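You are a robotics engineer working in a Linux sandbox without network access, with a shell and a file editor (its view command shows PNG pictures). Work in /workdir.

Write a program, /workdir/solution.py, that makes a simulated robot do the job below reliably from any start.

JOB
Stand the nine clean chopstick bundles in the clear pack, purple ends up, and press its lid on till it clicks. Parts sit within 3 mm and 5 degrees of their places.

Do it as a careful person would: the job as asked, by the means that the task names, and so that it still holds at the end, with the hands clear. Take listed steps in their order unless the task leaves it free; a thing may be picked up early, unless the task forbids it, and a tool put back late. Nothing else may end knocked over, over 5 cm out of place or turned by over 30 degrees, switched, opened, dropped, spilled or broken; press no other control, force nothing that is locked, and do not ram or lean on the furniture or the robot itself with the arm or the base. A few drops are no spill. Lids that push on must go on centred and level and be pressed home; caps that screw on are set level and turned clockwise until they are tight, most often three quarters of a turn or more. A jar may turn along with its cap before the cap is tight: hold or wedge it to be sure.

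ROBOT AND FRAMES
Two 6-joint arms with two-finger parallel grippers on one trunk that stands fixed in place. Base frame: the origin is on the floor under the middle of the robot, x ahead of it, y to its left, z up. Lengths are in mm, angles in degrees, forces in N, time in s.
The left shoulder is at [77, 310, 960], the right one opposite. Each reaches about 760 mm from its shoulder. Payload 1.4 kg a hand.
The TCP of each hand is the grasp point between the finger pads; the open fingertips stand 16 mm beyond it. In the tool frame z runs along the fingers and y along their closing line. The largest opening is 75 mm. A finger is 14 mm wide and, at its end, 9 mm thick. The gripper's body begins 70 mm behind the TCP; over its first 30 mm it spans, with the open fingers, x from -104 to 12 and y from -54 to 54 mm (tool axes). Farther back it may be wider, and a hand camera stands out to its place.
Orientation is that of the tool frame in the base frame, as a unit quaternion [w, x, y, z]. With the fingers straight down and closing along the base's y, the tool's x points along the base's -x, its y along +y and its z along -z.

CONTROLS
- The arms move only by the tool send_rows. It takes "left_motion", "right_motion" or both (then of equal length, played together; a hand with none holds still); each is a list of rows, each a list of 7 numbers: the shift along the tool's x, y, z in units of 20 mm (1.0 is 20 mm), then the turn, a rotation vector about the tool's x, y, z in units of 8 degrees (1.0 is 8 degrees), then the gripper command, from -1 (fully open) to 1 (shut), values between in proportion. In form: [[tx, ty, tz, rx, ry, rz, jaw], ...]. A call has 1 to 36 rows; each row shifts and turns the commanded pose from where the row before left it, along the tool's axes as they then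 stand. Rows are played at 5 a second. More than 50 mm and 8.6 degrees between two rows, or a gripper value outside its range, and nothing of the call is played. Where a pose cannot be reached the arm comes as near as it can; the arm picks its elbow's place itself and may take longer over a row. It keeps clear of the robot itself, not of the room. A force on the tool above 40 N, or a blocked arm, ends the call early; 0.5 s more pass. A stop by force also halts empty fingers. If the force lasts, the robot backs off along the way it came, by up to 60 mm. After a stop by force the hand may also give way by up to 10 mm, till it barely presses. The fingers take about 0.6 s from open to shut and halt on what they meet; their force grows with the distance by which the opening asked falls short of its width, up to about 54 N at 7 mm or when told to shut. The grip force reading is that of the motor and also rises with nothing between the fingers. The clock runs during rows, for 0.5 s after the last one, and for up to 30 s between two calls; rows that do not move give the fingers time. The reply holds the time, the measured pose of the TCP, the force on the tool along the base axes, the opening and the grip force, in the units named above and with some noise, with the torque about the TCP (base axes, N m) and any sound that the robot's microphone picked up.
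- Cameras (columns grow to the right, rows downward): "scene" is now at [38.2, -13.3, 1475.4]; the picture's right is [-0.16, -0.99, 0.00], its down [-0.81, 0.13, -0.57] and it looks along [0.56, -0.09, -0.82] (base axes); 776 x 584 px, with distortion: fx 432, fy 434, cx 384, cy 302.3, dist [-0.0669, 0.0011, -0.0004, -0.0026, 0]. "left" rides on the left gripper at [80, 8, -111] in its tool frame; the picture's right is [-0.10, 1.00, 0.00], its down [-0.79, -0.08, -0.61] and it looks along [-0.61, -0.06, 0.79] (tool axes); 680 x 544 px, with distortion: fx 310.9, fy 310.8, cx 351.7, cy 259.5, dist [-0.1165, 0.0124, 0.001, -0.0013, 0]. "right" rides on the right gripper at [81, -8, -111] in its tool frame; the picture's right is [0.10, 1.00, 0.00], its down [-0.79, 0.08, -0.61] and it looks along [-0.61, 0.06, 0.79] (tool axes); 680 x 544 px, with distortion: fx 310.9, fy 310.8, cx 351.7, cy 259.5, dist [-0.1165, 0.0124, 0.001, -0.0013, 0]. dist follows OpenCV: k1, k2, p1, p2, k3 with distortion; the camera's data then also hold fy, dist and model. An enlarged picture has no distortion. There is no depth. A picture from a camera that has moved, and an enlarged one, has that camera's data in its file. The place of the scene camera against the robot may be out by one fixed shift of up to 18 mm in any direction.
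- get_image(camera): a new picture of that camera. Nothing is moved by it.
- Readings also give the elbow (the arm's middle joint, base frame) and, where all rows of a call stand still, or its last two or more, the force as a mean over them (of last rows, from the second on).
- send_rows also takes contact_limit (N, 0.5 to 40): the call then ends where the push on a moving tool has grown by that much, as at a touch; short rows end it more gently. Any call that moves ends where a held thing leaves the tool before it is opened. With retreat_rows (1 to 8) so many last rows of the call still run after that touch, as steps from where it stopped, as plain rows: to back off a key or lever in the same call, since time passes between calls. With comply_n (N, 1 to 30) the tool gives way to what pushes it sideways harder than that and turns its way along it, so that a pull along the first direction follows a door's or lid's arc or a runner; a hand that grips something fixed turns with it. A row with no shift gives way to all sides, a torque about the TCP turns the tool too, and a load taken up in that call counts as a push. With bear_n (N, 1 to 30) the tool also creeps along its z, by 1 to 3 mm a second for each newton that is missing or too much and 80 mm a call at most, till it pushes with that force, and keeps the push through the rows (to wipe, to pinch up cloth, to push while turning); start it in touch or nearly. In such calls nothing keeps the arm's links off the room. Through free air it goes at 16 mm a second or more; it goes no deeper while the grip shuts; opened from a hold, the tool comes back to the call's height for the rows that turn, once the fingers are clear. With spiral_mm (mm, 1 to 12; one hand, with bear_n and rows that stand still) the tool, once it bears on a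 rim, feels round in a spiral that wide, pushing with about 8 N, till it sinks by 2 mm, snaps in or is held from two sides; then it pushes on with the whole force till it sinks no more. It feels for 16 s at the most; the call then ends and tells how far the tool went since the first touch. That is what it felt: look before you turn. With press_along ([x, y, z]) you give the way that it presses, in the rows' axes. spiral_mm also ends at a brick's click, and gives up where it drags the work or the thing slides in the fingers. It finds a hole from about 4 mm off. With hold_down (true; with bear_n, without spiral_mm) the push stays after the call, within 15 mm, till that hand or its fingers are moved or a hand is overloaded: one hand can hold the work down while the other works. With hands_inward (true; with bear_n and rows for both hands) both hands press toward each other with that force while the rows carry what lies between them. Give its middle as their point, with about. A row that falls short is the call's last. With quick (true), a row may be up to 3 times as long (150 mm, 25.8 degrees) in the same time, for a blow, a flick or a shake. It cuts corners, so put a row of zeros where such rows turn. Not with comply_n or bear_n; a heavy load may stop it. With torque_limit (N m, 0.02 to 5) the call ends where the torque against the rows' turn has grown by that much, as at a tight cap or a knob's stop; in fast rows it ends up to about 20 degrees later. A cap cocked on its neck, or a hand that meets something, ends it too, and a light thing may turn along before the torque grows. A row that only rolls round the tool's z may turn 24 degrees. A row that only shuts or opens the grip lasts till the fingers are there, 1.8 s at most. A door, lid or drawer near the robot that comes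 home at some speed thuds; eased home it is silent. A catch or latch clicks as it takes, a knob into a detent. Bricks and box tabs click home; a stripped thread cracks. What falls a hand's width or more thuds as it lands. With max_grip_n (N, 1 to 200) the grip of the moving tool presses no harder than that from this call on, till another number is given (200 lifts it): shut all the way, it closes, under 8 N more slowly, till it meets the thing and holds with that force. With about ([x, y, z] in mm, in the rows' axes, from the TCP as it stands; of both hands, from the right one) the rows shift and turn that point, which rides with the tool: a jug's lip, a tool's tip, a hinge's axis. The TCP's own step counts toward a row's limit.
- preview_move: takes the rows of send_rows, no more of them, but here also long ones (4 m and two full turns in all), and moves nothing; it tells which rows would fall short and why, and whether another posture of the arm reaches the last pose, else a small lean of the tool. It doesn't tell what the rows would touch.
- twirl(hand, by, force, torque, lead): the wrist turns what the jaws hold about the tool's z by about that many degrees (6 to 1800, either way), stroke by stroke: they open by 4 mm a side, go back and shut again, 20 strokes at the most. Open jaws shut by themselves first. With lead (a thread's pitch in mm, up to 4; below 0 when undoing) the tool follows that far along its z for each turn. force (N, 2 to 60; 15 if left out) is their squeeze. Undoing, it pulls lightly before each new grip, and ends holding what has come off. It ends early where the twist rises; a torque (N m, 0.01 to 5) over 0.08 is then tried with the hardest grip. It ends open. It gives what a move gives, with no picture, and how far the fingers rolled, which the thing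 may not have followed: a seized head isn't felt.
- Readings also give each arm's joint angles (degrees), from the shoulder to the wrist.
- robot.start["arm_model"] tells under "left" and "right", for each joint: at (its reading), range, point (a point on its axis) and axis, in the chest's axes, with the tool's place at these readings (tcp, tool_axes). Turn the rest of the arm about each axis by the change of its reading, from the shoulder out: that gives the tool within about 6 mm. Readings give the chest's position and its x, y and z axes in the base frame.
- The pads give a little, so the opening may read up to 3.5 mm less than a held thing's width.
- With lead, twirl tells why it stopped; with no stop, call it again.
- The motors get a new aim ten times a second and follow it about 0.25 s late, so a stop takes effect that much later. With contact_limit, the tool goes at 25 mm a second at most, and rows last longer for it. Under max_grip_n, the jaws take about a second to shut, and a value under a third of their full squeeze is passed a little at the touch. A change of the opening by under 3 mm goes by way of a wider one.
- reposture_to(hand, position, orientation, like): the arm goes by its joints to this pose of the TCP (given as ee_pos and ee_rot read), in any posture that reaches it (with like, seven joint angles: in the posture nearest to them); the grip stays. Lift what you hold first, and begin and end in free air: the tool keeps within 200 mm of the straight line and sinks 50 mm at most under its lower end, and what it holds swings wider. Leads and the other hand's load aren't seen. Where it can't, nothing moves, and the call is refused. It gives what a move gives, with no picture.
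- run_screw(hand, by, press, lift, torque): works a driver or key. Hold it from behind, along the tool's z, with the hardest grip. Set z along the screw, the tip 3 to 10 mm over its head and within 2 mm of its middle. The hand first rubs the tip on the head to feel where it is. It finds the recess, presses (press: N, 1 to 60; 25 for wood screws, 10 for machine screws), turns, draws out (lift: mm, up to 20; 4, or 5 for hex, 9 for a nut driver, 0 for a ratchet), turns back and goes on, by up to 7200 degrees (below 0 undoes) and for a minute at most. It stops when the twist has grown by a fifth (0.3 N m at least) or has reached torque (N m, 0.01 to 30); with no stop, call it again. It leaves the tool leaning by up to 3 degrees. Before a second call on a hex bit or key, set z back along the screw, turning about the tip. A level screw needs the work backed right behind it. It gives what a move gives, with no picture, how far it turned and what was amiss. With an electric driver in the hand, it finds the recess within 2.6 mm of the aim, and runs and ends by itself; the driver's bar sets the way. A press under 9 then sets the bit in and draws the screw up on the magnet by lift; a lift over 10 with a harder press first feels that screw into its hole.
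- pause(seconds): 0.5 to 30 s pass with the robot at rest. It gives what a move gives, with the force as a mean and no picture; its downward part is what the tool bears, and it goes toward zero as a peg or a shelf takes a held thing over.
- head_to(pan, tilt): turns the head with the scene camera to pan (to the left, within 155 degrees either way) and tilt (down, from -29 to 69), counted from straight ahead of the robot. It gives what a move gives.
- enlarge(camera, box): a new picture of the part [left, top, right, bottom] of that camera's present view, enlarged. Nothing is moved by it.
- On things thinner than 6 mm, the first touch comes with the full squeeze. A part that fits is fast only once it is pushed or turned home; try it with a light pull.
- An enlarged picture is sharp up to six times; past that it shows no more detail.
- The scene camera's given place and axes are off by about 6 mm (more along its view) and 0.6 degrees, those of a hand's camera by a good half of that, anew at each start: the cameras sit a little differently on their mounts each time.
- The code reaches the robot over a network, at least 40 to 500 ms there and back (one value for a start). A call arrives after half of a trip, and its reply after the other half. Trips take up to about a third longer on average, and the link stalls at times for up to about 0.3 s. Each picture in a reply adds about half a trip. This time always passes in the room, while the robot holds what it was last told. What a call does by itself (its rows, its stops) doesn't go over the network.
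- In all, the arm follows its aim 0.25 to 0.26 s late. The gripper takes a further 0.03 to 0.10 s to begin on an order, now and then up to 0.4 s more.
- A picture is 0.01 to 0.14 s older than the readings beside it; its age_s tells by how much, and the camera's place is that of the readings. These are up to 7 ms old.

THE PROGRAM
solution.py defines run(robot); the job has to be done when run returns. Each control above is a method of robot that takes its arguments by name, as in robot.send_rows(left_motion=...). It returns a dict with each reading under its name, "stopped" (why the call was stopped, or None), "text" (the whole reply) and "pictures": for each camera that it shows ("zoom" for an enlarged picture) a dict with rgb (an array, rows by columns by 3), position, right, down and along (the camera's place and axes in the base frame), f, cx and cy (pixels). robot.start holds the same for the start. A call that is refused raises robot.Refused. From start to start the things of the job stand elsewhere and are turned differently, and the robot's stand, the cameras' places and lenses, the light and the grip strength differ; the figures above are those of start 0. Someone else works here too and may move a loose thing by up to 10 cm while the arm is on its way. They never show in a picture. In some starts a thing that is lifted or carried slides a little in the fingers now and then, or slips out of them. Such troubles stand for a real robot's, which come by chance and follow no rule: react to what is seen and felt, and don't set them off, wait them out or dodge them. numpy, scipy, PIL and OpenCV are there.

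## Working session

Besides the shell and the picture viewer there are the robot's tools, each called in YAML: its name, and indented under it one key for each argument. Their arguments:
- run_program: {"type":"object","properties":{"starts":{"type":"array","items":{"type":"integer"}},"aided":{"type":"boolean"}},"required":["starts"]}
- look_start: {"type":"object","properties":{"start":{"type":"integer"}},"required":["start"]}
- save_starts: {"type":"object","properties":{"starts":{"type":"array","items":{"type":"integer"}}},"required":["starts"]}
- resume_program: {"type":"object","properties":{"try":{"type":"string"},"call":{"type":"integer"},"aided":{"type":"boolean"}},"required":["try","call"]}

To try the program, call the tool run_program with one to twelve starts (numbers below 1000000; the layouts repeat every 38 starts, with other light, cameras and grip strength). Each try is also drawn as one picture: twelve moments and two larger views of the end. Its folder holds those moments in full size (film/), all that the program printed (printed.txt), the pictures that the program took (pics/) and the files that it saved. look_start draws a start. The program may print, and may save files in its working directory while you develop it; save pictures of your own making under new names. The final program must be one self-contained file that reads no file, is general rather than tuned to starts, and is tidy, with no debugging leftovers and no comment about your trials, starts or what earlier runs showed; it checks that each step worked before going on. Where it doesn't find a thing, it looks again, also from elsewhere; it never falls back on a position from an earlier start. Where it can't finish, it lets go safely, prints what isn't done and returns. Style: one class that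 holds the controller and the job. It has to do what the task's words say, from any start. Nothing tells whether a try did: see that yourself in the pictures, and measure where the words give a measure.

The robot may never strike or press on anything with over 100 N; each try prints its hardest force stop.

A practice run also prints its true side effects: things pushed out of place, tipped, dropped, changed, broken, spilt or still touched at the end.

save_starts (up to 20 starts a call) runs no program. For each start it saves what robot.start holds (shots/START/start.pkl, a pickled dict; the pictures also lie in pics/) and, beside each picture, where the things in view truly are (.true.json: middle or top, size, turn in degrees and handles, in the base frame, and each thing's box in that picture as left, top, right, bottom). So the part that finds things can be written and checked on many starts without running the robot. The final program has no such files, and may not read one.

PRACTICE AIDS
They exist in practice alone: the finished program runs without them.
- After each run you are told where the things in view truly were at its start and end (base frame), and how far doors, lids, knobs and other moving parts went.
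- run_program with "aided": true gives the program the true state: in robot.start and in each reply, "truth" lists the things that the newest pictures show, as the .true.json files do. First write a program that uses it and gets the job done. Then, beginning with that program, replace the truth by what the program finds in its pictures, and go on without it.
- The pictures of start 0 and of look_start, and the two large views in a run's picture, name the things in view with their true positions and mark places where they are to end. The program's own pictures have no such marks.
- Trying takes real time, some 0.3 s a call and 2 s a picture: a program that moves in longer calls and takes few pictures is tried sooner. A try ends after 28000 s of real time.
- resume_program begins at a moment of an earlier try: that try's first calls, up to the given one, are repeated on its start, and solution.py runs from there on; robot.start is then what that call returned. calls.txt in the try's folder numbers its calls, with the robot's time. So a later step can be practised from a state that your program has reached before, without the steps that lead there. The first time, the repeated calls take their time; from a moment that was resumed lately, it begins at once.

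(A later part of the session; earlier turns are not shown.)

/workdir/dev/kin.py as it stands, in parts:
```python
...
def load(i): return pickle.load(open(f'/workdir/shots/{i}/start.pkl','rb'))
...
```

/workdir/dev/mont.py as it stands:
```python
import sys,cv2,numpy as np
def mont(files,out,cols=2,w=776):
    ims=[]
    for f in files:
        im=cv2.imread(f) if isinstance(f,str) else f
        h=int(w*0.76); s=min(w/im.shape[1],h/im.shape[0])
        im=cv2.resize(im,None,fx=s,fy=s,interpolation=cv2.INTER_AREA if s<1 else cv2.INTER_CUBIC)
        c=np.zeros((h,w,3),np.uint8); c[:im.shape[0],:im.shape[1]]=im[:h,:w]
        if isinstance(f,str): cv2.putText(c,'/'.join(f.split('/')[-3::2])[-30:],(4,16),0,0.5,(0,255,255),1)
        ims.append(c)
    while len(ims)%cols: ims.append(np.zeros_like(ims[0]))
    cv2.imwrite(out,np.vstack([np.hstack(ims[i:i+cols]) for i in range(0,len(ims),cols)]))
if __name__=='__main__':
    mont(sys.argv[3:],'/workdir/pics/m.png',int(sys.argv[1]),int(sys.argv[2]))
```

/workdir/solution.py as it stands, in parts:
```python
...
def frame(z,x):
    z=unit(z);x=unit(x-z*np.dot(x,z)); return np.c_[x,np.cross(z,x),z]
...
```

```bash
mkdir -p /workdir/src && cd /workdir/src && cat > a_head.py <<'E'
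"""Stands nine chopstick bundles in their pack, purple ends up, and presses the lid on.

Lengths are in mm and angles in degrees. A pose is a 4 x 4 matrix in the base frame.
A bundle's z points to its purple end and its x runs across the flat sleeves.
The pack and the lid have their origin on the table, z up, and the lid's x along its tab.
"""
import itertools

import cv2
import numpy as np
from scipy import ndimage
from scipy.spatial.transform import Rotation

SIGN = {'left': 1.0, 'right': -1.0}
OTHER = {'left': 'right', 'right': 'left'}
TABLE = 740.0
PITCH = 31.0            # from cell to cell
DIVIDER_TOP = 129.0     # heights above the table
PACK_RIM = 148.0
PACK_FLOOR = 10.0
HALF_LENGTH = 120.0     # of a bundle
X, Y, Z = np.eye(3)
inv = np.linalg.inv
norm = np.linalg.norm


def turn(vector):
    return cv2.Rodrigues(np.radians(np.asarray(vector, float)))[0]


def pose(place=(0, 0, 0), axes=np.eye(3)):
    T = np.eye(4)
    T[:3, :3], T[:3, 3] = axes, place
    return T


def nudge(step):
    """The pose for three shifts and a rotation vector."""
    return pose(step[:3], turn(step[3:6]))


def gap(A, B):
    """The step that leads from pose A to pose B, along A's axes."""
    D = inv(A) @ B
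    return np.r_[D[:3, 3], Rotation.from_matrix(D[:3, :3]).as_rotvec(degrees=True)]


def carry(T, points):
    return np.asarray(points, float) @ T[:3, :3].T + T[:3, 3]


def unit(vectors):
    return vectors / (norm(vectors, axis=-1, keepdims=True) + 1e-12)


def pointing(heading, dip, roll=0):
    """Tool axes for fingers that point along a heading and dip below the level."""
    return turn(Z * heading) @ turn(Y * (90 + dip)) @ turn(Z * roll)


def box(T, x, y, z):
    """A solid, as its middle's pose and its half sizes, from three spans along T's axes."""
    spans = np.array([x, y, z], float)
    return T @ pose(spans.mean(1)), np.abs(np.diff(spans)[:, 0]) / 2


def links(side, q):
    """The tool's pose, and the four points from shoulder to wrist, at these joint angles."""
    axes, place, points = turn(Z * q[0]), np.array([60, 300 * SIGN[side], 960]), []
    for bend, link in zip((0, q[1], q[2] - 90, q[3]), ([20, 0, 0], [0, 0, 264], [245, 0, 60], [74, 0, 0])):
        axes = axes @ turn(Y * bend)
        place = place + axes @ link
        points.append(place)
    axes = axes @ pointing(q[4], 0, q[5])
    return pose(place + axes @ [44, 0, 166.3], axes), np.array(points)


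def joints(side, T):
    """The joint angles for a tool pose, and how far they keep from their limits."""
    upper, fore = 264, np.hypot(245, 60)
    wrist = carry(T, [-44, 0, -166.3]) - [60, 300 * SIGN[side], 960]
    swing = np.degrees(np.arctan2(wrist[1], wrist[0]))
    axes = turn(Z * -swing) @ T[:3, :3]
    dip = np.arctan2(-axes[2, 2], axes[0, 2])
    out, up = norm(wrist[:2]) - 20 - 74 * np.cos(dip), wrist[2] + 74 * np.sin(dip)
    span = np.hypot(out, up)
    bend = np.arccos(np.clip((span ** 2 - upper ** 2 - fore ** 2) / (2 * upper * fore), -1, 1))
    shoulder = np.degrees(np.arctan2(out, up) - np.arctan2(fore * np.sin(bend), upper + fore * np.cos(bend)))
    elbow = np.degrees(bend + np.arctan2(60, 245))
    pitch = np.degrees(dip) + 90 - shoulder - elbow
    yaw = np.degrees(np.arcsin(np.clip(axes[1, 2], -1, 1)))
    below = np.array([-np.sin(dip), 0, -np.cos(dip)])
    roll = np.degrees(np.arctan2(-below @ axes[:, 1], below @ axes[:, 0]))
    margin = min(118 - shoulder, shoulder + 88, 175 - elbow, upper + fore - span - 4,
                 88 - abs(pitch), 88 - abs(yaw), 118 - abs(roll), 100 - abs(swing))
    return np.array([swing, shoulder, elbow, pitch, yaw, roll]), margin


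def weight_torques(side, q):
    """Roughly what the arm's weight asks of its second to fifth joint, in N m."""
    T, P = links(side, q)
    across = turn(Z * q[0]) @ Y
    axes = [across, across, across, np.cross(unit(P[3] - P[2]), across)]
    places = np.array([(P[0] + P[1]) / 2, (P[1] + P[2]) / 2, P[3], P[3] + T[:3, :3] @ [6, 0, 58]])
    weights = np.array([1.2, 1.0, 0.4, 0.95])[:, None] * -9.8e-3 * Z
    return np.array([np.cross(places[j:] - P[j], weights[j:]).sum(0) @ axes[j] for j in range(4)])


def hand_solids(T, opening):
    half = opening / 2
    solids = [box(T, (-104, 12), (-max(half + 17, 44), max(half + 17, 44)), (-100, -70)),
              box(T, (-82, -6), (-38, 38), (-200, -100)), box(T, (10, 96), (-22, 22), (-135, -97))]
    for way in (1, -1):
        for back, thick, span in ((10, 10, (-4, 16)), (32, 13, (-30, -4)), (70, 16, (-70, -30))):
            solids.append(box(T, (-back, 7), (way * half, way * (half + thick)), span))
    return solids


def arm_solids(side, T):
    q = joints(side, T)[0]
    P, across, solids = links(side, q)[1], turn(Z * q[0]) @ Y, []
    for a, b, r in zip(P, P[1:], (45, 42, 34)):
        along = unit(b - a)
        solids.append(box(pose(a, np.c_[along, across, np.cross(along, across)]),
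                          (-r, norm(b - a) + r), (-r, r), (-r, r)))
    return solids


def thing_solids(kind, T):
    if kind == 'pack':
        return [box(T, (-52, 52), (-52, 52), (0, PACK_RIM)), box(T, (-63, 63), (-63, 63), (0, 42))]
    if kind == 'lid':
        return [box(T, (-52, 52), (-52, 52), (0, 140)), box(T, (-28, 28), (-3, 3), (140, 165))]
    return [box(T, (-12, 12), (-13, 13), (-HALF_LENGTH, HALF_LENGTH))]


def cloud(solids):
    """Points that fill the solids."""
    points = []
    for T, half in solids:
        steps = [np.linspace(-h, h, 2 + int(h / 14)) for h in half]
        points.append(carry(T, np.stack(np.meshgrid(*steps), -1).reshape(-1, 3)))
    return np.vstack(points)


def clearance(points, solids):
    frames, halves = map(np.array, zip(*solids))
    beyond = np.abs((points - frames[:, None, :3, 3]) @ frames[:, :3, :3]) - halves[:, None]
    return (norm(np.maximum(beyond, 0), axis=2) + np.minimum(beyond.max(2), 0)).min()


def hidden(points, eye, solids):
    """Which points lie behind a solid, as seen from the eye."""
    frames, halves = map(np.array, zip(*solids))
    start = (eye - frames[:, None, :3, 3]) @ frames[:, :3, :3]
    ray = (points - eye) @ frames[:, :3, :3] + 1e-9
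    a, b = (-halves[:, None] - start) / ray, (halves[:, None] - start) / ray
    enter, leave = np.minimum(a, b).max(2), np.maximum(a, b).min(2)
    return ((enter < leave) & (enter > 0) & (enter < 1)).any(0)


def project(view, eye, points):
    """The pixels of points in a view whose camera has the pose eye."""
    x, y, z = np.moveaxis((points - eye[:3, 3]) @ eye[:3, :3], -1, 0)
    x, y = x / np.maximum(z, 1), y / np.maximum(z, 1)
    k1, k2, p1, p2 = view['dist'][:4]
    r = np.minimum(x * x + y * y, 4)
    gain = 1 + k1 * r + k2 * r * r
    bent = [x * gain + 2 * p1 * x * y + p2 * (r + 2 * x * x), y * gain + p1 * (r + 2 * y * y) + 2 * p2 * x * y]
    return np.stack(bent, -1) * view['focal'] + view['centre']


def sample(image, pixels):
    """A one-channel image at these pixels; NaN outside it."""
    flat = np.float32(pixels).reshape(-1, 2)
    padded = np.pad(flat, ((0, -len(flat) % 1024), (0, 0))).reshape(-1, 1024, 2)
    values = cv2.remap(image, padded, None, cv2.INTER_LINEAR, borderValue=np.nan)
    return values.ravel()[:len(flat)].reshape(pixels.shape[:-1])


def layers(rgb):
    """How bright, how purple and how wooden each pixel is."""
    red, green, blue = np.moveaxis(np.log(cv2.GaussianBlur(np.float32(rgb), (0, 0), 0.7) + 12), 2, 0)
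    purple = np.minimum((red + blue) / 2 - green, 2 * (blue - green) + 0.15)
    return {'bright': np.float32(rgb[..., 0]) / max(np.percentile(rgb[..., 0], 99), 100).astype(np.float32),
            'purple': np.clip(np.minimum(purple, 2 * (red - green) + 0.1) * 3, -0.1, 1),
            'wood': np.clip(np.minimum(red - green, green - blue) * 4 - 0.3, 0, 1)}


def strokes(start, end, outward, count):
    """Points along a straight edge, each followed by the edge's direction and its outward normal."""
    points = np.linspace(start, end, count)
    return np.c_[points, np.tile(np.r_[unit(np.subtract(end, start)), outward], (count, 1))]


def find_edges(profiles, offsets, pixel, is_line):
    """Where each profile falls from bright to dark, or has a thin line, and whether it clearly does."""
    step = offsets[1] - offsets[0]
    blur = max(0.8, 0.8 * pixel / step)
    strength = -2.5 * blur ** (1 + is_line) * ndimage.gaussian_filter1d(
        profiles, blur, axis=1, order=1 + is_line, mode='nearest')
    best = np.clip((strength * np.exp(-0.4 * (offsets / offsets[-1]) ** 2)).argmax(1), 1, len(offsets) - 2)
    before, peak, after = (strength[np.arange(len(best)), best + i] for i in (-1, 0, 1))
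    shift = np.clip(0.5 * (before - after) / np.minimum(before - 2 * peak + after, -1e-9), -1, 1)
    return offsets[best] + shift * step, (peak > 0.04) & (best > 1) & (best < len(offsets) - 2)


E
cat > b_edges.py <<'E'
def outlines(kind, eye):
    """The edges by which a thing is measured from an eye in its own frame, as (layer, is_line, strokes)."""
    if kind == 'pack':
        lines = [strokes(a * 44 + b * o + Z * DIVIDER_TOP, -a * 44 + b * o + Z * DIVIDER_TOP, b, 18)
                 for a, b in ((X, Y), (Y, X)) for o in (-PITCH / 2, PITCH / 2)]
        return [('bright', True, np.vstack(lines))]
    face = 10 * np.sign(eye[0])
    if abs(unit(eye)[0]) < 0.5:
        return []
    sides = [strokes([face, 13.1 * s, -112], [face, 13.1 * s, 112], Y * s, 20) for s in (1, -1)]
    ends = [strokes([face, -8, 120.3 * s], [face, 8, 120.3 * s], Z * s, 6) for s in (1, -1)]
    return [('bright', False, np.vstack(sides + ends))]


E
cat > c_core.py <<'E'
class Trouble(Exception):
    """A step of the job did not work."""


class Packer:
    """The job, with one joint estimate of where the things are and of how far off the arms and cameras read."""

    def __init__(self, robot):
        self.robot = robot
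        self.reply = robot.start
        self.state, self.cover, self.slot = np.zeros(0), np.zeros((0, 0)), {}
        self.things = {}
        self.random = np.random.default_rng(0)
        self.command = {side: self.reading(side) for side in SIGN}
        self.jaw = {side: -1.0 for side in SIGN}
        self.restart('scene', [9] * 3 + [0.7] * 3)
        for side in SIGN:
            self.restart(side, [1, 1, 1, 2.5, 2.5, 2.5] + [0.06, 0.06, 0.15, 0.25] + [7] * 3 + [0.9] * 3)
            self.restart(side + ' camera', [2.5] * 3 + [0.3] * 3)
            self.restart(side + ' play', PLAY)

    # ------------------------------------------------------------------ what is known

    def restart(self, name, spread):
        """Sets a part of the state to zero, with this uncertainty."""
        if name not in self.slot:
            self.slot[name] = np.arange(len(spread)) + len(self.state)
            self.state, self.cover = np.pad(self.state, (0, len(spread))), np.pad(self.cover, (0, len(spread)))
        self.fade(name, spread, 0)

    def fade(self, name, spread, keep):
        """Keeps only a share of what is known of a part of the state."""
        part = self.slot[name]
        self.state[part] *= keep
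        self.cover[part] *= keep
        self.cover[:, part] *= keep
        self.cover[part, part] += (1 - keep ** 2) * np.square(spread)

    def doubt(self, name, spread):
        self.cover[self.slot[name], self.slot[name]] += np.square(spread)

    def reading(self, side):
        axes = Rotation.from_quat(np.roll(self.reply[side + '_ee_rot'], -1)).as_matrix()
        return pose(self.reply[side + '_ee_pos'], axes)

    def opening(self, side):
        return self.reply[side + '_gripper_width']

    def hand(self, side, read=None):
        """Where the tool truly is at a reading."""
        read = self.reading(side) if read is None else read
        q = joints(side, read)[0]
        error = self.state[self.slot[side]]
        sag = np.r_[0, (error[6:10] + SAG) * weight_torques(side, q), 0]
        mount = pose([60, 300 * SIGN[side], 960])
        arm = mount @ nudge(error[10:]) @ inv(mount) @ links(side, q + error[:6] + sag)[0]
        return arm @ inv(links(side, q)[0]) @ read @ nudge(self.state[self.slot[side + ' play']])

    def eye(self, view):
        """Where a view's camera truly is."""
        name = view['camera']
        if name == 'scene':
            error = self.state[self.slot[name]]
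            return pose(view['pose'][:3, 3] + error[:3], turn(error[3:]) @ view['pose'][:3, :3])
        read = self.reading(name)
        return self.hand(name) @ inv(read) @ view['pose'] @ nudge(self.state[self.slot[name + ' camera']])

    def where(self, name):
        thing = self.things[name]
        anchor = self.hand(thing['hand']) if thing['hand'] else thing['anchor']
        return anchor @ nudge(self.state[self.slot[name]]) @ thing['pose']

    def note(self, name, kind, T, spread=(6, 6, 0.3, 0.2, 0.2, 3)):
        """Records a thing that rests at about this pose."""
        self.things[name] = {'kind': kind, 'hand': None, 'anchor': pose(T[:3, 3]), 'pose': pose(axes=T[:3, :3])}
        self.restart(name, spread)

    def held_by(self, side):
        return [name for name, thing in self.things.items() if thing['hand'] == side]

    def solids(self, without=()):
        """The things and the arms as boxes."""
        solids = [box(pose(), (-400, 170), (-220, 220), (0, 1080)), box(pose(), (150, 900), (-900, 900), (0, TABLE))]
        for name, thing in self.things.items():
            if name not in without:
                solids += thing_solids(thing['kind'], self.where(name))
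        for side in set(SIGN) - set(without):
            solids += hand_solids(self.hand(side), self.opening(side)) + arm_solids(side, self.reading(side))
        return solids

    # ------------------------------------------------------------------ seeing

    def picture(self, camera, around=None):
        """A new view; an enlarged one if points are given that it has to show."""
        if around is None:
            self.reply = self.robot.get_image(camera=camera)
        else:
            pixels = project(self.whole, self.eye(self.whole), around)
            size = np.array(self.whole['bright'].shape[::-1])
            half = size * np.clip(np.ptp(pixels, axis=0) / size, 1 / 6, 1).max() / 2
            middle = np.clip((pixels.min(0) + pixels.max(0)) / 2, half, size - half)
            self.reply = self.robot.enlarge(camera=camera, box=[int(v) for v in np.r_[middle - half, middle + half]])
        shot = self.reply['pictures'][camera if around is None else 'zoom']
        u, _, v = np.linalg.svd(np.c_[shot['right'], shot['down'], shot['along']])
        return dict(layers(np.asarray(shot['rgb'])), camera=camera, pose=pose(shot['position'], u @ v),
                    focal=[shot['f'], shot.get('fy', shot['f'])], centre=[shot['cx'], shot['cy']],
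                    dist=shot.get('dist', np.zeros(4)))

    def linearise(self, function, parts):
        """A pose, and how it shifts and turns about the origin with each number of the state."""
        T = function()
        slopes = np.zeros((6, len(self.state)))
        for i in np.concatenate([self.slot[part] for part in parts]):
            self.state[i] += 1e-3
            D = function() @ inv(T)
            self.state[i] -= 1e-3
            slopes[:, i] = np.r_[D[:3, 3], D[2, 1], D[0, 2], D[1, 0]] / 1e-3
        return T, slopes

    def sightings(self, views, names):
        """For each view and thing, the points of its edges that should show."""
        def arm(side):
            return [side, side + ' play'] if side in SIGN else []

        poses = {name: self.linearise(lambda: self.where(name), [name] + arm(self.things[name]['hand']))
                 for name in names}
        solids = self.solids(without=names)
        own = {name: thing_solids(self.things[name]['kind'], poses[name][0]) for name in names}
        for view in views:
            camera = view['camera']
            parts = arm(camera) + [camera + ' camera' if camera in SIGN else camera]
            eye, eye_slopes = self.linearise(lambda: self.eye(view), parts)
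            for name, (T, slopes) in poses.items():
                others = solids + [solid for other in names if other != name for solid in own[other]]
                for layer, is_line, edge in outlines(self.things[name]['kind'], carry(inv(T), eye[:3, 3])):
                    points = carry(T, edge[:, :3])
                    across = unit(np.cross(points - eye[:3, 3], edge[:, 3:6] @ T[:3, :3].T))
                    across *= np.sign(np.sum(across * (edge[:, 6:] @ T[:3, :3].T), 1, keepdims=True) + 1e-9)
                    shown = np.isfinite(sample(view[layer], project(view, eye, points)))
                    shown &= ~hidden(points, eye[:3, 3], others)
                    if shown.any():
                        yield dict(name=name, view=view, eye=eye, image=view[layer], is_line=is_line,
                                   points=points[shown], across=across[shown], slopes=slopes - eye_slopes)

    def search(self, views, names, cover):
        """Jumps to the one of many likely states whose outlines fit the views best."""
        steps = self.random.multivariate_normal(np.zeros(len(cover)), cover, 3000, method='eigh')
        score = np.zeros(len(steps))
        for seen in self.sightings(views, names):
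            if not seen['is_line']:
                twist = (steps @ seen['slopes'].T)[:, None]
                points = seen['points'] + twist[..., :3] + np.cross(twist[..., 3:], seen['points'])
                image = cv2.GaussianBlur(seen['image'], (0, 0), 1.5)
                inner, outer = (sample(image, project(seen['view'], seen['eye'], points + seen['across'] * d))
                                for d in (-5, 5))
                score += np.nansum(inner - outer, 1)
        self.state += steps[score.argmax()]

    def measure(self, views, names, reaches=(5, 3, 2, 2), rough=False):
        """Corrects the state by the edges of these things. Gives the share of each one's edges that fits."""
        before, firmness = self.state.copy(), inv(self.cover)
        for share in (1.6, 0.4, 0.1) if rough else ():
            self.search(views, names, self.cover * share)
        for reach in reaches:
            slopes, misses, noise, found, owner = [np.zeros((0, len(before)))], [], [], [], []
            for seen in self.sightings(views, names):
                points, across = seen['points'], seen['across']
                pixel = norm(points - seen['eye'][:3, 3], axis=1) / seen['view']['focal'][0]
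                offsets = np.linspace(-1, 1, 41) * (reach + 1.5 * np.median(pixel))
                profiles = sample(seen['image'], project(
                    seen['view'], seen['eye'], points[:, None] + across[:, None] * offsets[:, None]))
                miss, clear = find_edges(np.nan_to_num(profiles), offsets, np.median(pixel), seen['is_line'])
                slopes.append(np.c_[across, np.cross(points, across)] @ seen['slopes'])
                misses += list(miss)
                noise += list(np.maximum(np.hypot(0.35, 0.35 * pixel), reach / 5))
                found += list(clear & np.isfinite(profiles).all(1))
                owner += [seen['name']] * len(points)
            slopes, misses, noise, found = np.vstack(slopes), np.array(misses), np.array(noise), np.array(found, bool)
            step = np.zeros(len(before))
            for _ in range(10):
                weight = 0.2 * found / noise ** 2 / (1 + ((misses - slopes @ step) / noise) ** 2) ** 1.5
                firmer = firmness + slopes.T @ (slopes * weight[:, None])
                step = np.linalg.solve(firmer, slopes.T @ (weight * misses) - firmness @ (self.state - before))
            self.state += step
        self.cover = inv(firmer)
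        fits = found & (np.abs(misses - slopes @ step) < 2 * noise)
        mine = {name: np.array([o == name for o in owner], bool) for name in names}
        return {name: fits[mask].mean() for name, mask in mine.items() if mask.sum() >= 10}

    def scan(self, view, score, angles, middle=(520, -50), size=(720, 1240)):
        """Searches the table for a pattern of strips. Gives its matches, best first, as (score, place, angle)."""
        x, y = np.meshgrid(*[np.arange(-s / 2, s / 2, 2) + m for m, s in zip(middle, size)], indexing='ij')
        eye, flats = self.eye(view), {}

        def strip(layer, height, start, end, width):
            if (layer, height) not in flats:
                points = np.stack([x, y, np.full_like(x, TABLE + height)], -1)
                flats[layer, height] = np.nan_to_num(sample(view[layer], project(view, eye, points)))
            kernel = np.zeros((141, 141), np.uint8)
            ends = [np.int32((turn(Z * angle)[:2, :2] @ p / 2 + 70)[::-1] * 16).tolist() for p in (start, end)]
            cv2.line(kernel, *ends, 255, max(1, width // 2 - 1), cv2.LINE_AA, 4)
            return cv2.filter2D(flats[layer, height], -1, np.float32(kernel) / kernel.sum())

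        best, turned = np.full(x.shape, -np.inf), np.zeros(x.shape)
        for angle in angles:
            value = score(strip)
            turned[value > best] = angle
            best = np.maximum(best, value)
        peaks = np.nonzero(best == ndimage.maximum_filter(best, 15))
        return sorted(zip(best[peaks], np.c_[x[peaks], y[peaks]].tolist(), turned[peaks]), reverse=True)

E
cat > /workdir/dev/mk.sh <<'E'
#!/bin/bash
# usage: mk.sh [exp]  -> builds dev/sol.py and solution.py
cd /workdir; cat src/[a-z]_*.py > dev/sol.py
if [ -n "$1" ]; then cat dev/sol.py dev/dbg.py dev/$1.py > solution.py; else cp dev/sol.py solution.py; fi
python3 -m py_compile solution.py
E
chmod +x /workdir/dev/mk.sh
sed -i 's/^X, Y, Z = np.eye(3)/SAG = np.array([0.05, 0.08, 0.23, 0.85])        # how far the joints yield unread, for each N m\nPLAY = [0.4] * 3 + [0.1] * 3                    # what no model of the arm foretells\nX, Y, Z = np.eye(3)/' a_head.py
cd /workdir && dev/mk.sh && cd dev && cat > fake.py <<'E'
import pickle,json,numpy as np,cv2,time
np.set_printoptions(precision=2,suppress=True,linewidth=200)
class Fake:
    def __init__(s,start): s.start=start; s.queue=[]
    def get_image(s,camera,**k): return s.queue.pop(0) if s.queue else s.start
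    enlarge=get_image
def shot(n): return pickle.load(open(f'/workdir/shots/{n}/start.pkl','rb'))
def truth(n): return json.load(open(f'/workdir/shots/{n}/pics/000_scene.true.json'))['things']
E
python3 - <<'E'
from sol import *
from fake import *
st=shot(0); p=st['pictures']['left']; print(p['right'].tolist(),p['position'].tolist(),st['pictures']['scene']['along'].tolist())
def bundle(strip):
    body=np.sort([strip('bright',22,(a,0),(a+60,0),18) for a in(-110,-30,50)],0)
    flank=np.maximum(*[strip('bright',22,(-105,s*19),(105,s*19),6) for s in(1,-1)])
    ends=sum(strip('bright',22,(s*126,0),(s*134,0),12) for s in(1,-1))/2
    return body.mean(0)-0.8*flank-0.2*ends-0.5*(body[2]-body[1])*0
def pack(strip):
    lines=[strip('bright',DIVIDER_TOP,a*42+b*o,-a*42+b*o,2)-np.maximum(*[strip('bright',DIVIDER_TOP,a*42+b*(o+d),-a*42+b*(o+d),2) for d in(-5,5)]) for a,b in(np.eye(2),np.eye(2)[::-1]) for o in(-15.5,15.5)]
    return np.min(lines,0)+np.mean(lines,0)+0.2*strip('wood',30,(-58,-55),(-58,55),10)
for n in range(0,38,2):
    P=Packer(Fake(shot(n))); v=P.picture('scene'); t=time.time()
    m=P.scan(v,bundle,range(-90,90,3)); t1=time.time()-t
    B=np.array([t['centre'][:2] for t in truth(n) if t['name']=='chopstick bundle'])
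    k=P.scan(v,pack,[0])
    print(n,'%.1f'%t1,' '.join('%.2f%s'%(s,'' if norm(B-p,axis=1).min()<25 else '!') for s,p,a in m[:13]),[(round(float(s),2),p) for s,p,a in k[:2]])
E
```

```text
[0.0945, 0.9955, 0.0097] [193.2, 454.1, 1127.0] [0.5607, -0.089, -0.8232]
0 8.8 0.44 0.43 0.43 0.42 0.41! 0.39! 0.39 0.38! 0.38! 0.38! 0.36 0.36! 0.34! [(0.59, [420.0, -36.0]), (0.26, [420.0, -66.0])]
2 9.0 0.51 0.50 0.49 0.49 0.49 0.48 0.48 0.45 0.45! 0.45! 0.44! 0.40 0.40! [(0.56, [426.0, -2.0]), (0.22, [426.0, -34.0])]
4 8.3 0.57 0.53 0.53 0.51 0.50 0.48 0.47 0.47 0.46! 0.41 0.35! 0.35! 0.28! [(0.57, [436.0, 60.0]), (0.3, [436.0, 90.0])]
6 9.6 0.50 0.50 0.47 0.47 0.45 0.45 0.45 0.45 0.43! 0.42 0.42! 0.37! 0.35! [(0.66, [366.0, 44.0]), (0.25, [366.0, 76.0])]
8 8.2 0.51 0.47 0.46! 0.46 0.46 0.42! 0.41! 0.40 0.37! 0.35 0.34! 0.32! 0.32! [(0.52, [334.0, -102.0]), (0.21, [334.0, -134.0])]
10 8.4 0.58 0.55 0.55 0.53 0.53 0.52 0.49 0.47 0.46 0.43! 0.37! 0.31! 0.31! [(0.53, [432.0, -40.0]), (0.29, [434.0, -70.0])]
12 8.3 0.52 0.49 0.48 0.48 0.48 0.48 0.45 0.34! 0.34! 0.30! 0.29! 0.29 0.29! [(0.47, [380.0, -152.0]), (0.25, [380.0, -182.0])]
14 7.6 0.51 0.48 0.46 0.45 0.44 0.43! 0.43 0.42! 0.40 0.40! 0.36 0.33! 0.31! [(0.57, [436.0, -138.0]), (0.23, [436.0, -168.0])]
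16 8.4 0.49 0.48 0.47 0.47 0.47 0.46 0.44 0.43! 0.39 0.35 0.31! 0.30! 0.29! [(0.61, [334.0, -52.0]), (0.21, [336.0, -84.0])]
18 8.9 0.48 0.48 0.46 0.46 0.44 0.44 0.44 0.43 0.43! 0.40 0.33! 0.32! 0.32! [(0.56, [434.0, -100.0]), (0.21, [434.0, -130.0])]
20 9.5 0.54 0.53 0.50 0.49 0.49 0.47 0.43! 0.42! 0.42 0.41 0.30! 0.25! 0.24! [(0.52, [444.0, -94.0]), (0.25, [444.0, -126.0])]
22 10.0 0.52 0.49 0.49 0.46 0.44 0.44 0.44! 0.44 0.43 0.43 0.35! 0.33! 0.32! [(0.57, [434.0, -40.0]), (0.24, [434.0, -70.0])]
24 11.0 0.53 0.52 0.49 0.49 0.48 0.47 0.44! 0.44 0.41 0.39 0.33! 0.27! 0.24! [(0.61, [438.0, -100.0]), (0.29, [438.0, -132.0])]
26 9.9 0.42 0.41 0.39! 0.37 0.36 0.35 0.34 0.33 0.32! 0.31 0.28 0.27! 0.26! [(0.66, [474.0, -90.0]), (0.34, [474.0, -120.0])]
28 8.8 0.52 0.50 0.49 0.49 0.42 0.42 0.40! 0.35! 0.34! 0.33 0.27! 0.24 0.24! [(0.54, [396.0, -144.0]), (0.16, [396.0, -96.0])]
30 8.8 0.49 0.49 0.49 0.49 0.49! 0.46 0.46! 0.45 0.44! 0.43! 0.34! 0.28! 0.27! [(0.5, [418.0, -92.0]), (0.23, [418.0, -122.0])]
32 9.2 0.55 0.53 0.51 0.51 0.50 0.49 0.48 0.48 0.47! 0.42! 0.40 0.29! 0.26! [(0.74, [486.0, 50.0]), (0.28, [486.0, 82.0])]
34 8.2 0.54 0.53 0.53 0.51 0.50 0.48 0.48 0.46 0.44! 0.33! 0.26! 0.22! 0.21! [(0.55, [396.0, -84.0]), (0.25, [396.0, -114.0])]
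36 8.3 0.52 0.50 0.50 0.50 0.44 0.43 0.40 0.35! 0.34! 0.34! 0.31 0.27! 0.25! [(0.52, [432.0, -80.0]), (0.21, [432.0, -112.0])]
```

```bash
cd /workdir && ls runs/005_start0/film | head -20 && python3 dev/mont.py 2 640 runs/005_start0/film/$(ls runs/005_start0/film | sed -n 3p) runs/005_start0/film/$(ls runs/005_start0/film | tail -1)
```

```text
00_0s.png
01_9s.png
02_22s.png
03_38s.png
04_52s.png
05_64s.png
06_80s.png
07_92s.png
08_105s.png
09_122s.png
10_138s.png
11_147s.png
```

View /workdir/pics/m.png

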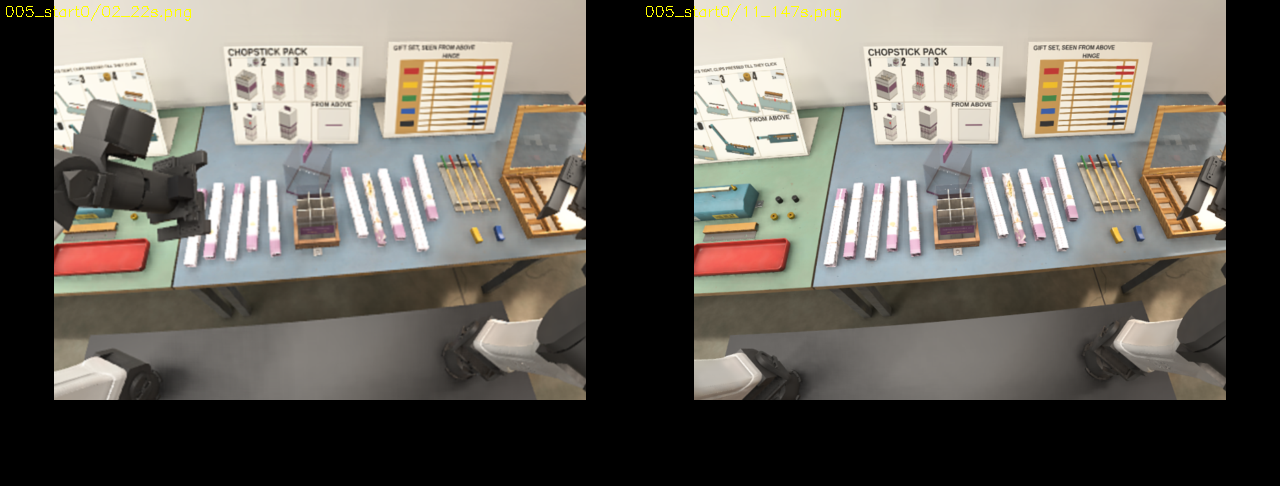

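```bash
cd /workdir/dev && cat > ho.py <<'E'
from sol import *
from fake import *
import sys
from scipy.optimize import differential_evolution
# giver = left. bundle frame: z to purple, x up at pick. near: purple toward robot
def giver_grip(near,off,tilt):
    # tool pose in bundle frame; off toward purple
    away=-Z if near else Z
    R=np.c_[-away,np.cross(-X,-away),-X]@turn(Y*-tilt)
    return pose(Z*off-X*-6,R)
def taker_grip(k):
    z=turn(Z*90*k)@X
    return pose(Z*94+z*0,np.c_[-Z,np.cross(z,-Z),z])
def evaluate(v,near,k,verbose=False):
    B=nudge(v); m=[]
    T=B@taker_grip(k); T0=T@pose(-Z*60)
    q,mq=joints('right',T); m+=[mq,joints('right',T0)[1]]
    tk=hand_solids(T,60)+arm_solids('right',T); tk0=hand_solids(T0,60)+arm_solids('right',T0)
    bp=cloud(thing_solids('b',B)); pts=cloud(tk); low=[bp[:,2].min(),pts[pts[:,0]>270][:,2].min(initial=2000)]
    cl=[]
    for off,tilt in([(0,0),(10,30)] if near else [(0,0),(-50,30)]):
        G=B@giver_grip(near,off,tilt); qg,mg=joints('left',G); m+=[mg,joints('left',G@pose(-Z*50))[1]]
        gs=hand_solids(G,50)+arm_solids('left',G); cl+=[clearance(pts,gs)]
        p=cloud(gs); low.append(p[p[:,0]>270][:,2].min(initial=2000))
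    sc=min(min(m),min(cl)*0.6,(min(low)-1000)*0.7,(v[0]-340)*0.5)-0.01*abs(v[2]-1100)
    if verbose: print(near,k,'score %.1f'%sc,np.round(v),'axis',B[:3,2],'x',B[:3,0],'m',np.round(m),'cl',np.round(cl),'low',np.round(low),'\n    qt',q.round(),'qg',qg.round())
    return -sc
rng=np.random.default_rng(0)
near=int(sys.argv[1])
for k in range(4):
    if k==2: continue
    C=[]
    for i in range(40000):
        v=np.r_[rng.uniform([340,-200,1020],[520,200,1250]),Rotation.random(random_state=rng).as_rotvec(degrees=True)]
        B=nudge(v); a=joints('right',B@taker_grip(k))[1]
        if a<8: continue
        a=min(a,joints('left',B@giver_grip(near,0,0))[1],joints('left',B@giver_grip(near,0,30))[1])
        if a>5: C.append((a,v))
    C=sorted(C,key=lambda c:-c[0])[:150]; C=sorted([(evaluate(v,near,k),v) for a,v in C],key=lambda c:c[0])[:3]
    for s,v in C:
        for it in range(300):
            w=v+rng.normal(size=6)*[8,8,8,3,3,3]; t=evaluate(w,near,k)
            if t<s: s,v=t,w
        evaluate(v,near,k,True)
E
(OMP_NUM_THREADS=1 python3 ho.py 0 > /tmp/h0 & OMP_NUM_THREADS=1 python3 ho.py 1 > /tmp/h1; wait); cat /tmp/h0 /tmp/h1
```

```text
0 0 score 8.7 [ 362.   19. 1192.   62.   69.   69.] axis [1.   0.02 0.07] x [-0.02  1.   -0.08] m [17. 10. 17. 10. 26. 25.] cl [26. 97.] low [1169. 1155. 1114. 1131.] 
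    qt [19. 29. 65.  9. 71. 73.] qg [-29. -25. 137. -29. -30. -92.]
0 0 score 8.8 [ 373.  -69. 1183.   64.   42.   70.] axis [ 0.91 -0.26  0.32] x [0.23 0.97 0.13] m [18. 10. 15. 10. 45. 41.] cl [26. 97.] low [1131. 1131. 1145. 1118.] 
    qt [  5.  14.  98. -45.  70.  92.] qg [-34.  -5. 121. -30. -41. -73.]
0 0 score 11.3 [ 369.   20. 1109.   59.   49.   83.] axis [ 0.93 -0.04  0.36] x [-0.01  0.99  0.14] m [18. 12. 18. 11. 27. 20.] cl [26. 97.] low [1053. 1051. 1069. 1042.] 
    qt [ 19.  31.  91. -57.  70.  92.] qg [-26. -16. 148. -46. -36. -70.]
0 1 score 3.1 [ 355.  -64. 1082.  -12. -148.   79.] axis [-0.24 -0.81 -0.54] x [-0.97  0.22  0.1 ] m [ 4.  4.  5.  8.  9. 10.] cl [17. 63.] low [1005. 1008. 1013. 1057.] 
    qt [  7.  -5. 110.  68.  33. 114.] qg [-59. -10. 123.  -1.  18. 109.]
0 1 score 3.0 [ 378.    2. 1096.   -1. -154.   80.] axis [-0.11 -0.82 -0.57] x [-0.99  0.06  0.1 ] m [ 3.  3.  4.  8.  8. 11.] cl [17. 63.] low [1017. 1021. 1009. 1072.] 
    qt [ 17.   9.  93.  69.  34. 115.] qg [-53. -17. 125.   6.  21. 110.]
0 1 score 3.0 [ 373.   86. 1108.   18. -162.   70.] axis [ 0.04 -0.73 -0.69] x [-0.98 -0.17  0.12] m [ 5.  3.  4. 10. 10. 15.] cl [17. 63.] low [1015. 1011. 1014. 1090.] 
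    qt [ 26.  24.  78.  68.  43. 113.] qg [-51. -24. 121.  26.  32. 108.]
0 3 score 10.2 [ 381.   62. 1100.   78.    7.  136.] axis [ 0.85 -0.11  0.52] x [-0.45  0.38  0.81] m [44. 39. 24. 14. 52. 51.] cl [17. 63.] low [1024. 1108. 1079. 1056.] 
    qt [26. 22. 73. 17. 44. 41.] qg [-45. -24. 123.  19.  17. -26.]
0 3 score 10.2 [ 365.    7. 1100.   66.   -9.  122.] axis [ 0.69 -0.41  0.59] x [-0.36  0.52  0.78] m [62. 56. 26. 16. 50. 48.] cl [17. 63.] low [1017. 1102. 1081. 1055.] 
    qt [ 23.  -5. 106.   2.  26.  47.] qg [-43. -22. 125.   9.  -2. -12.]
0 3 score 10.2 [ 414.  168. 1100.   70.  -28.  144.] axis [ 0.69 -0.43  0.58] x [-0.59  0.12  0.8 ] m [50. 43. 25. 15. 45. 46.] cl [17. 63.] low [1019. 1059. 1082. 1032.] 
    qt [ 34.  28.  89. -38.  31.  60.] qg [-21. -32. 130.  16.   0.  10.]
1 0 score 17.0 [ 379.   30. 1183.  -19.  -46.   78.] axis [-0.68 -0.23  0.7 ] x [-0.    0.95  0.31] m [34. 18. 22. 18. 22. 20.] cl [80. 42.] low [1087. 1125. 1106. 1152.] 
    qt [ 32. -15. 125. -52.  54. -16.] qg [-23.   1.  78.  57. -31. -96.]
1 0 score 11.0 [ 378.  120. 1100.  -37.  -63.   79.] axis [-0.89 -0.23  0.4 ] x [-0.14  0.96  0.22] m [22. 11. 14. 11. 35. 40.] cl [80. 42.] low [1037. 1034. 1036. 1064.] 
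    qt [ 46.   3. 132. -66.  50. -49.] qg [ -6. -20. 126.  16. -41. -83.]
1 0 score 15.2 [ 381.    4. 1167.  -67.  -82.   61.] axis [-0.99 -0.04 -0.15] x [-0.07  0.99  0.15] m [28. 16. 22. 16. 42. 42.] cl [80. 42.] low [1134. 1082. 1130. 1125.] 
    qt [ 34. -18. 147. -56.  58. -85.] qg [-27. -13. 123. -17. -30. -76.]
1 1 score 4.2 [ 363.  -56. 1100.  -67.  -83.   40.] axis [-0.96  0.18 -0.23] x [0.08 0.92 0.38] m [ 5.  6. 31. 27. 56. 50.] cl [58.  7.] low [1056. 1050. 1063. 1062.] 
    qt [  60.  -11.  100.   65.   -4. -113.] qg [-35.  -3. 119. -12. -30. -59.]
1 1 score 4.2 [ 354.  -58. 1100.  -62.  -94.   12.] axis [-0.85  0.37 -0.38] x [0.02 0.73 0.68] m [11. 14. 19.  5. 60. 63.] cl [58.  7.] low [1038. 1023. 1069. 1067.] 
    qt [  66.  -25.  129.   27.  -14. -107.] qg [-40.  -2. 105.  13. -21. -33.]
1 1 score 4.2 [ 356.   -4. 1100.  -90.  -93.   20.] axis [-0.71  0.34 -0.61] x [0.13 0.92 0.37] m [20. 18. 25. 20. 37. 28.] cl [58.  7.] low [1013. 1010. 1063. 1013.] 
    qt [ 75.   4. 105.  44. -38. -98.] qg [-24.  -5. 130. -35. -51. -44.]
1 3 score 4.1 [ 409.  151. 1110.   20.  -45.  103.] axis [-0.14 -0.66  0.74] x [-0.37  0.73  0.58] m [22. 10. 13. 23.  5.  6.] cl [58.  7.] low [1010. 1049. 1062. 1091.] 
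    qt [ 62.  12. 115. -66. -46.  16.] qg [ -12.   -1.   83.   71.  -12. -113.]
1 3 score 4.0 [ 367.  200. 1113.   15.  -40.  109.] axis [-0.13 -0.58  0.8 ] x [-0.43  0.76  0.48] m [24. 12. 20. 14. 10.  7.] cl [58.  7.] low [1007. 1061. 1051. 1094.] 
    qt [ 69.  17. 106. -64. -47.   7.] qg [  -0.  -14.   97.   69.  -21. -108.]
1 3 score 4.0 [ 473.   96. 1120.   -1.  -33.   96.] axis [-0.33 -0.37  0.87] x [-0.21  0.93  0.31] m [22. 10.  8. 19. 11. 16.] cl [58.  7.] low [1006. 1060. 1036. 1094.] 
    qt [ 57.  16. 105. -66. -47.  -7.] qg [ -10.   14.   75.   59.  -33. -107.]
```

```bash
cd /workdir/src && python3 - <<'E'
s=open('c_core.py').read()
s=s.replace("solids = [box(pose(), (-400, 170), (-220, 220), (0, 1080)), box(pose(), (150, 900), (-900, 900), (0, TABLE))]","solids = [box(pose(), (-400, 160), (-420, 420), (0, 895)), box(pose(), (-100, 20), (-60, 60), (0, 1400))]")
s=s.replace("def scan(self, view, score, angles, middle=(520, -50), size=(720, 1240)):","def scan(self, view, score, angles, middle, size):")
open('c_core.py','w').write(s)
E
cat > b_edges.py <<'E'
def outlines(kind, eye):
    """The edges by which a thing is measured from an eye in its own frame, as (layer, is_line, strokes)."""
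    if kind == 'pack':
        lines = [strokes(a * 44 + b * o + Z * DIVIDER_TOP, -a * 44 + b * o + Z * DIVIDER_TOP, b, 18)
                 for a, b in ((X, Y), (Y, X)) for o in (-PITCH / 2, PITCH / 2)]
        return [('bright', True, np.vstack(lines))]
    if kind == 'lid':
        return []
    face = 10 * np.sign(eye[0])
    if abs(eye[0]) < 0.8 * abs(eye[1]):
        return []
    return [(layer, False, np.vstack(
        [strokes([face, 13.1 * s, first], [face, 13.1 * s, last], Y * s, count) for s in (1, -1)]
        + [strokes([face, -9, 120.3 * end], [face, 9, 120.3 * end], Z * end, 8)]))
        for layer, first, last, count, end in (('bright', -114, 72, 24, -1), ('purple', 86, 115, 5, 1))]


def bundle_pattern(strip):
    """A bright bar with dark flanks and ends."""
    body = [strip('bright', 22, (a, 0), (a + 100, 0), 18) for a in (-110, 10)]
    flanks = [strip('bright', 22, (-105, 19 * s), (105, 19 * s), 6) for s in (1, -1)]
    ends = [strip('bright', 22, (126 * s, 0), (134 * s, 0), 12) for s in (1, -1)]
    return np.mean(body, 0) - 0.7 * np.max(flanks, 0) - 0.3 * np.mean(ends, 0)


def pack_pattern(strip):
    """Four thin bright dividers, crossed, behind a wooden bar."""
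    lines = []
    for a, b in (np.eye(2), np.eye(2)[::-1]):
        for offset in (-PITCH / 2, PITCH / 2):
            on, *beside = (strip('bright', DIVIDER_TOP, a * 42 + b * (offset + d), -a * 42 + b * (offset + d), 2)
                           for d in (0, -5, 5))
            lines.append(on - np.max(beside, 0))
    return np.min(lines, 0) + np.mean(lines, 0) + 0.2 * strip('wood', 30, (-58, -55), (-58, 55), 10)


def lying(place, heading):
    """The pose of a bundle that lies flat on the table, its purple end along the heading."""
    return pose([*place[:2], TABLE + 12.5], turn(Z * heading) @ np.c_[Z, -Y, X])


E
cat > d_move.py <<'E'
    # ------------------------------------------------------------------ moving

    def aim(self, side, goal):
        """The reading at which the tool truly is at the goal."""
        read = goal
        for _ in range(3):
            read = goal @ inv(self.hand(side, read)) @ read
        return read

    def play(self, paths, **options):
        """Sends each hand's command through its poses. Gives why it was stopped, if it was."""
        count = max(map(len, paths.values()))
        before = {side: self.reading(side) for side in paths}
        for first in range(0, count, 36):
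            motions = {}
            for side, path in paths.items():
                rows = motions[side + '_motion'] = []
                for T in (path + path[-1:] * count)[first:min(first + 36, count)]:
                    rows.append([*map(float, gap(self.command[side], T) / ([20] * 3 + [8] * 3)), self.jaw[side]])
                    self.command[side] = T
            self.reply = self.robot.send_rows(**motions, **options)
            if self.reply['stopped']:
                self.command.update({side: self.reading(side) for side in paths})
                break
        for side in paths:
            moved = norm(gap(before[side], self.reading(side)) / ([200] * 3 + [40] * 3))
            self.fade(side + ' play', PLAY, np.exp(-moved - 0.05))
        return self.reply['stopped']

    def straight(self, side, goal, step=25, **options):
        """Moves the tool along a straight line, keeping the offset by which the command has to lead it."""
        start = self.command[side]
        change = gap(start, self.aim(side, goal) @ inv(self.reading(side)) @ start)
        count = int(max(norm(change[:3]) / step, norm(change[3:]) / min(step / 3, 7))) + 1
        return self.play({side: [start @ nudge(change * (i + 1) / count) for i in range(count)]}, **options)

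    def miss(self, side, goal, point=(0, 0, 0)):
        """How far a point that rides with the tool is from its place at the goal."""
        return carry(goal, point) - carry(self.hand(side), point)

    def settle(self, side, goal, within=1.5, tries=3):
        for _ in range(tries):
            error = gap(self.hand(side), goal)
            if norm(error[:3]) < within and norm(error[3:]) < within:
                return
            self.straight(side, goal)

    def room(self, side, without=(), opening=None):
        """A function that tells how far this arm and its load keep from all else, with the tool at a pose."""
        load = self.held_by(side)
        points = hand_solids(pose(), self.opening(side) if opening is None else opening)
        for name in load:
            points += thing_solids(self.things[name]['kind'], inv(self.hand(side)) @ self.where(name))
        points, others = cloud(points), self.solids(without=[side, *load, *without])

        def room(T):
            body = np.vstack([carry(T, points), cloud(arm_solids(side, T)[1:])])
            return min(clearance(body, others), body[:, 2].min() - TABLE + 12)
        return room

    @staticmethod
    def sweep(side, stations):
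        """Tool poses, one row apart, while the joints turn evenly from each set of angles to the next."""
        path = []
        for a, b in zip(stations, stations[1:]):
            shares = np.linspace(0, 1, 13)
            poses = [links(side, a + (b - a) * share)[0] for share in shares]
            steps = np.array([gap(A, B) for A, B in zip(poses, poses[1:])])
            rows = np.cumsum([0, *np.maximum(norm(steps[:, :3], axis=1) / 40, norm(steps[:, 3:], axis=1) / 7) + 1e-6])
            marks = np.linspace(0, rows[-1], int(rows[-1]) + 2)[1:]
            path += [links(side, a + (b - a) * share)[0] for share in np.interp(marks, rows, shares)]
        return path

    def travel(self, side, goal):
        """Takes the arm to a pose through free air, by a way round where the direct one is not clear."""
        room, start = self.room(side), self.hand(side)
        first, last = joints(side, start)[0], joints(side, goal)[0]
        wanted = min(30, room(start) - 4, room(goal) - 4)
        for attempt in range(400):
            stops = [first + (last - first) * share + self.random.normal(size=6) * min(5 + attempt / 4, 30)
                     for share in ([], [self.random.random()], [0.2, 0.8])[bool(attempt) * (1 + attempt % 2)]]
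            if (all(joints(side, links(side, q)[0])[1] > 5 and abs(q[4]) < 85 for q in stops)
                    and all(room(T) > wanted for T in self.sweep(side, [first, *stops, last]))):
                break
        else:
            raise Trouble('the %s arm finds no free way' % side)
        ends = [joints(side, T)[0] for T in (self.command[side], self.aim(side, goal))]
        if self.play({side: self.sweep(side, [ends[0], *stops, ends[1]])}):
            raise Trouble('the %s arm was stopped: %s' % (side, self.reply['stopped']))

    def grip(self, side, opening, **options):
        """Sets the fingers' opening; 0 shuts them on what is between them."""
        self.jaw[side] = float(1 - opening / 37.5)
        self.play({side: [self.command[side]] * 3}, **options)

    @staticmethod
    def parking(side):
        return pose([250, 480 * SIGN[side], 1030], pointing(35 * SIGN[side], 70))

E
cat > e_survey.py <<'E'
    # ------------------------------------------------------------------ finding the things

    def survey(self):
        """Finds the pack and the bundles with the scene camera, and learns how that camera sits."""
        self.play({side: self.sweep(side, [joints(side, T)[0] for T in (self.command[side], self.parking(side))])
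                   for side in SIGN})
        self.reply = self.robot.head_to(pan=-5, tilt=58)
        self.whole = self.picture('scene')
        score, place, heading = self.scan(self.whole, pack_pattern, (-6, 0, 6), (450, 0), (500, 800))[0]
        self.note('pack', 'pack', pose([*place, TABLE], turn(Z * heading)), (12, 12, 0.3, 0.1, 0.1, 4))
        self.find_bundles()

    def bundles(self):
        return [name for name, thing in self.things.items() if thing['kind'] == 'bundle']

    def find_bundles(self):
        pack = self.where('pack')
        views = [self.picture('scene', carry(pack, [[-110, y - 190, 0], [230, y + 190, 0]])) for y in (-290, 0, 290)]
        matches = self.scan(self.whole, bundle_pattern, range(-90, 90, 3), pack[:2, 3] + [80, 0], (620, 1200))
        for number, (score, place, heading) in enumerate(matches[:14]):
            T = lying(place, heading)
            ends = [np.nanmean(sample(self.whole['purple'], project(self.whole, self.eye(self.whole), carry(
                T, [[10, y, z * end] for y in (-7, 7) for z in range(85, 116, 5)])))) for end in (1, -1)]
            self.debug.append((round(float(score), 2), np.round(ends, 2)))
            if abs(ends[0] - ends[1]) > 0.1:
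                self.note('bundle %d' % number, 'bundle', lying(place, heading + 180 * (ends[1] > ends[0])),
                          (10, 10, 0.3, 0.2, 0.2, 3))
        self.shares = self.measure(views, ['pack'] + self.bundles(), (8, 5, 3, 2, 2))
        self.views = views

E
cat > /workdir/dev/dbg.py <<'E'


import pickle, time
np.set_printoptions(precision=1, suppress=True, linewidth=200)
class Tap:
    """records every call"""
    def __init__(s, robot): s.robot=robot; s.start=robot.start; s.Refused=robot.Refused; s.n=0; s.log=[]; s.truth=robot.start.get('truth')
    def __getattr__(s, name):
        def call(**k):
            r=getattr(s.robot,name)(**k); s.n+=1; s.log.append((name,k,r))
            if r.get('truth'): s.truth=r['truth']
            return r
        return call
    def save(s): pickle.dump((s.start,s.log),open('log.pkl','wb'))
class Dbg(Packer):
    debug=[]
    def picture(self,camera,around=None):
        v=super().picture(camera,around); v['rgb']=np.asarray(list(self.reply['pictures'].values())[0]['rgb']); return v
    def overlay(self,view,names,file=None,k=2):
        im=cv2.resize(view['rgb'][...,::-1].copy(),None,fx=k,fy=k,interpolation=cv2.INTER_CUBIC)
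        for s in self.sightings([view],names):
            for p in project(view,s['eye'],s['points']):
                cv2.circle(im,tuple(np.int32((p*k+(k-1)/2)*16).tolist()),22,(0,0,255) if s['is_line'] else (0,170,0),-1,cv2.LINE_AA,4)
        if file: cv2.imwrite(file,im)
        return im
E
cat > /workdir/dev/exp_a.py <<'E'
def run(robot):
    t=Tap(robot); P=Dbg(t)
    try:
        P.survey()
        print(sorted(np.round(list(P.shares.values()),2).tolist()))
        pack=P.where('pack')[:3,3]
        for side,s in SIGN.items():
            for dx,dy,z,h,d,r in((0,190,1000,0,85,0),(-30,170,1020,-60,65,0),(0,220,980,-20,70,50)):
                T=pose([pack[0]+dx,pack[1]+s*dy,z],pointing(h*s,d,r*s))
                if joints(side,T)[1]<3: print('skip',side,h); continue
                P.travel(side,T); v=P.picture(side); c=time.process_time()
                sh=P.measure([v],['pack']+P.bundles(),(8,5,3,2),rough=True)
                print(side[0],'%.2f'%np.median(list(sh.values())),end=' ')
            P.travel(side,P.parking(side))
    finally: t.save()
E
cd /workdir && dev/mk.sh exp_a
```

```text
(no output)
```

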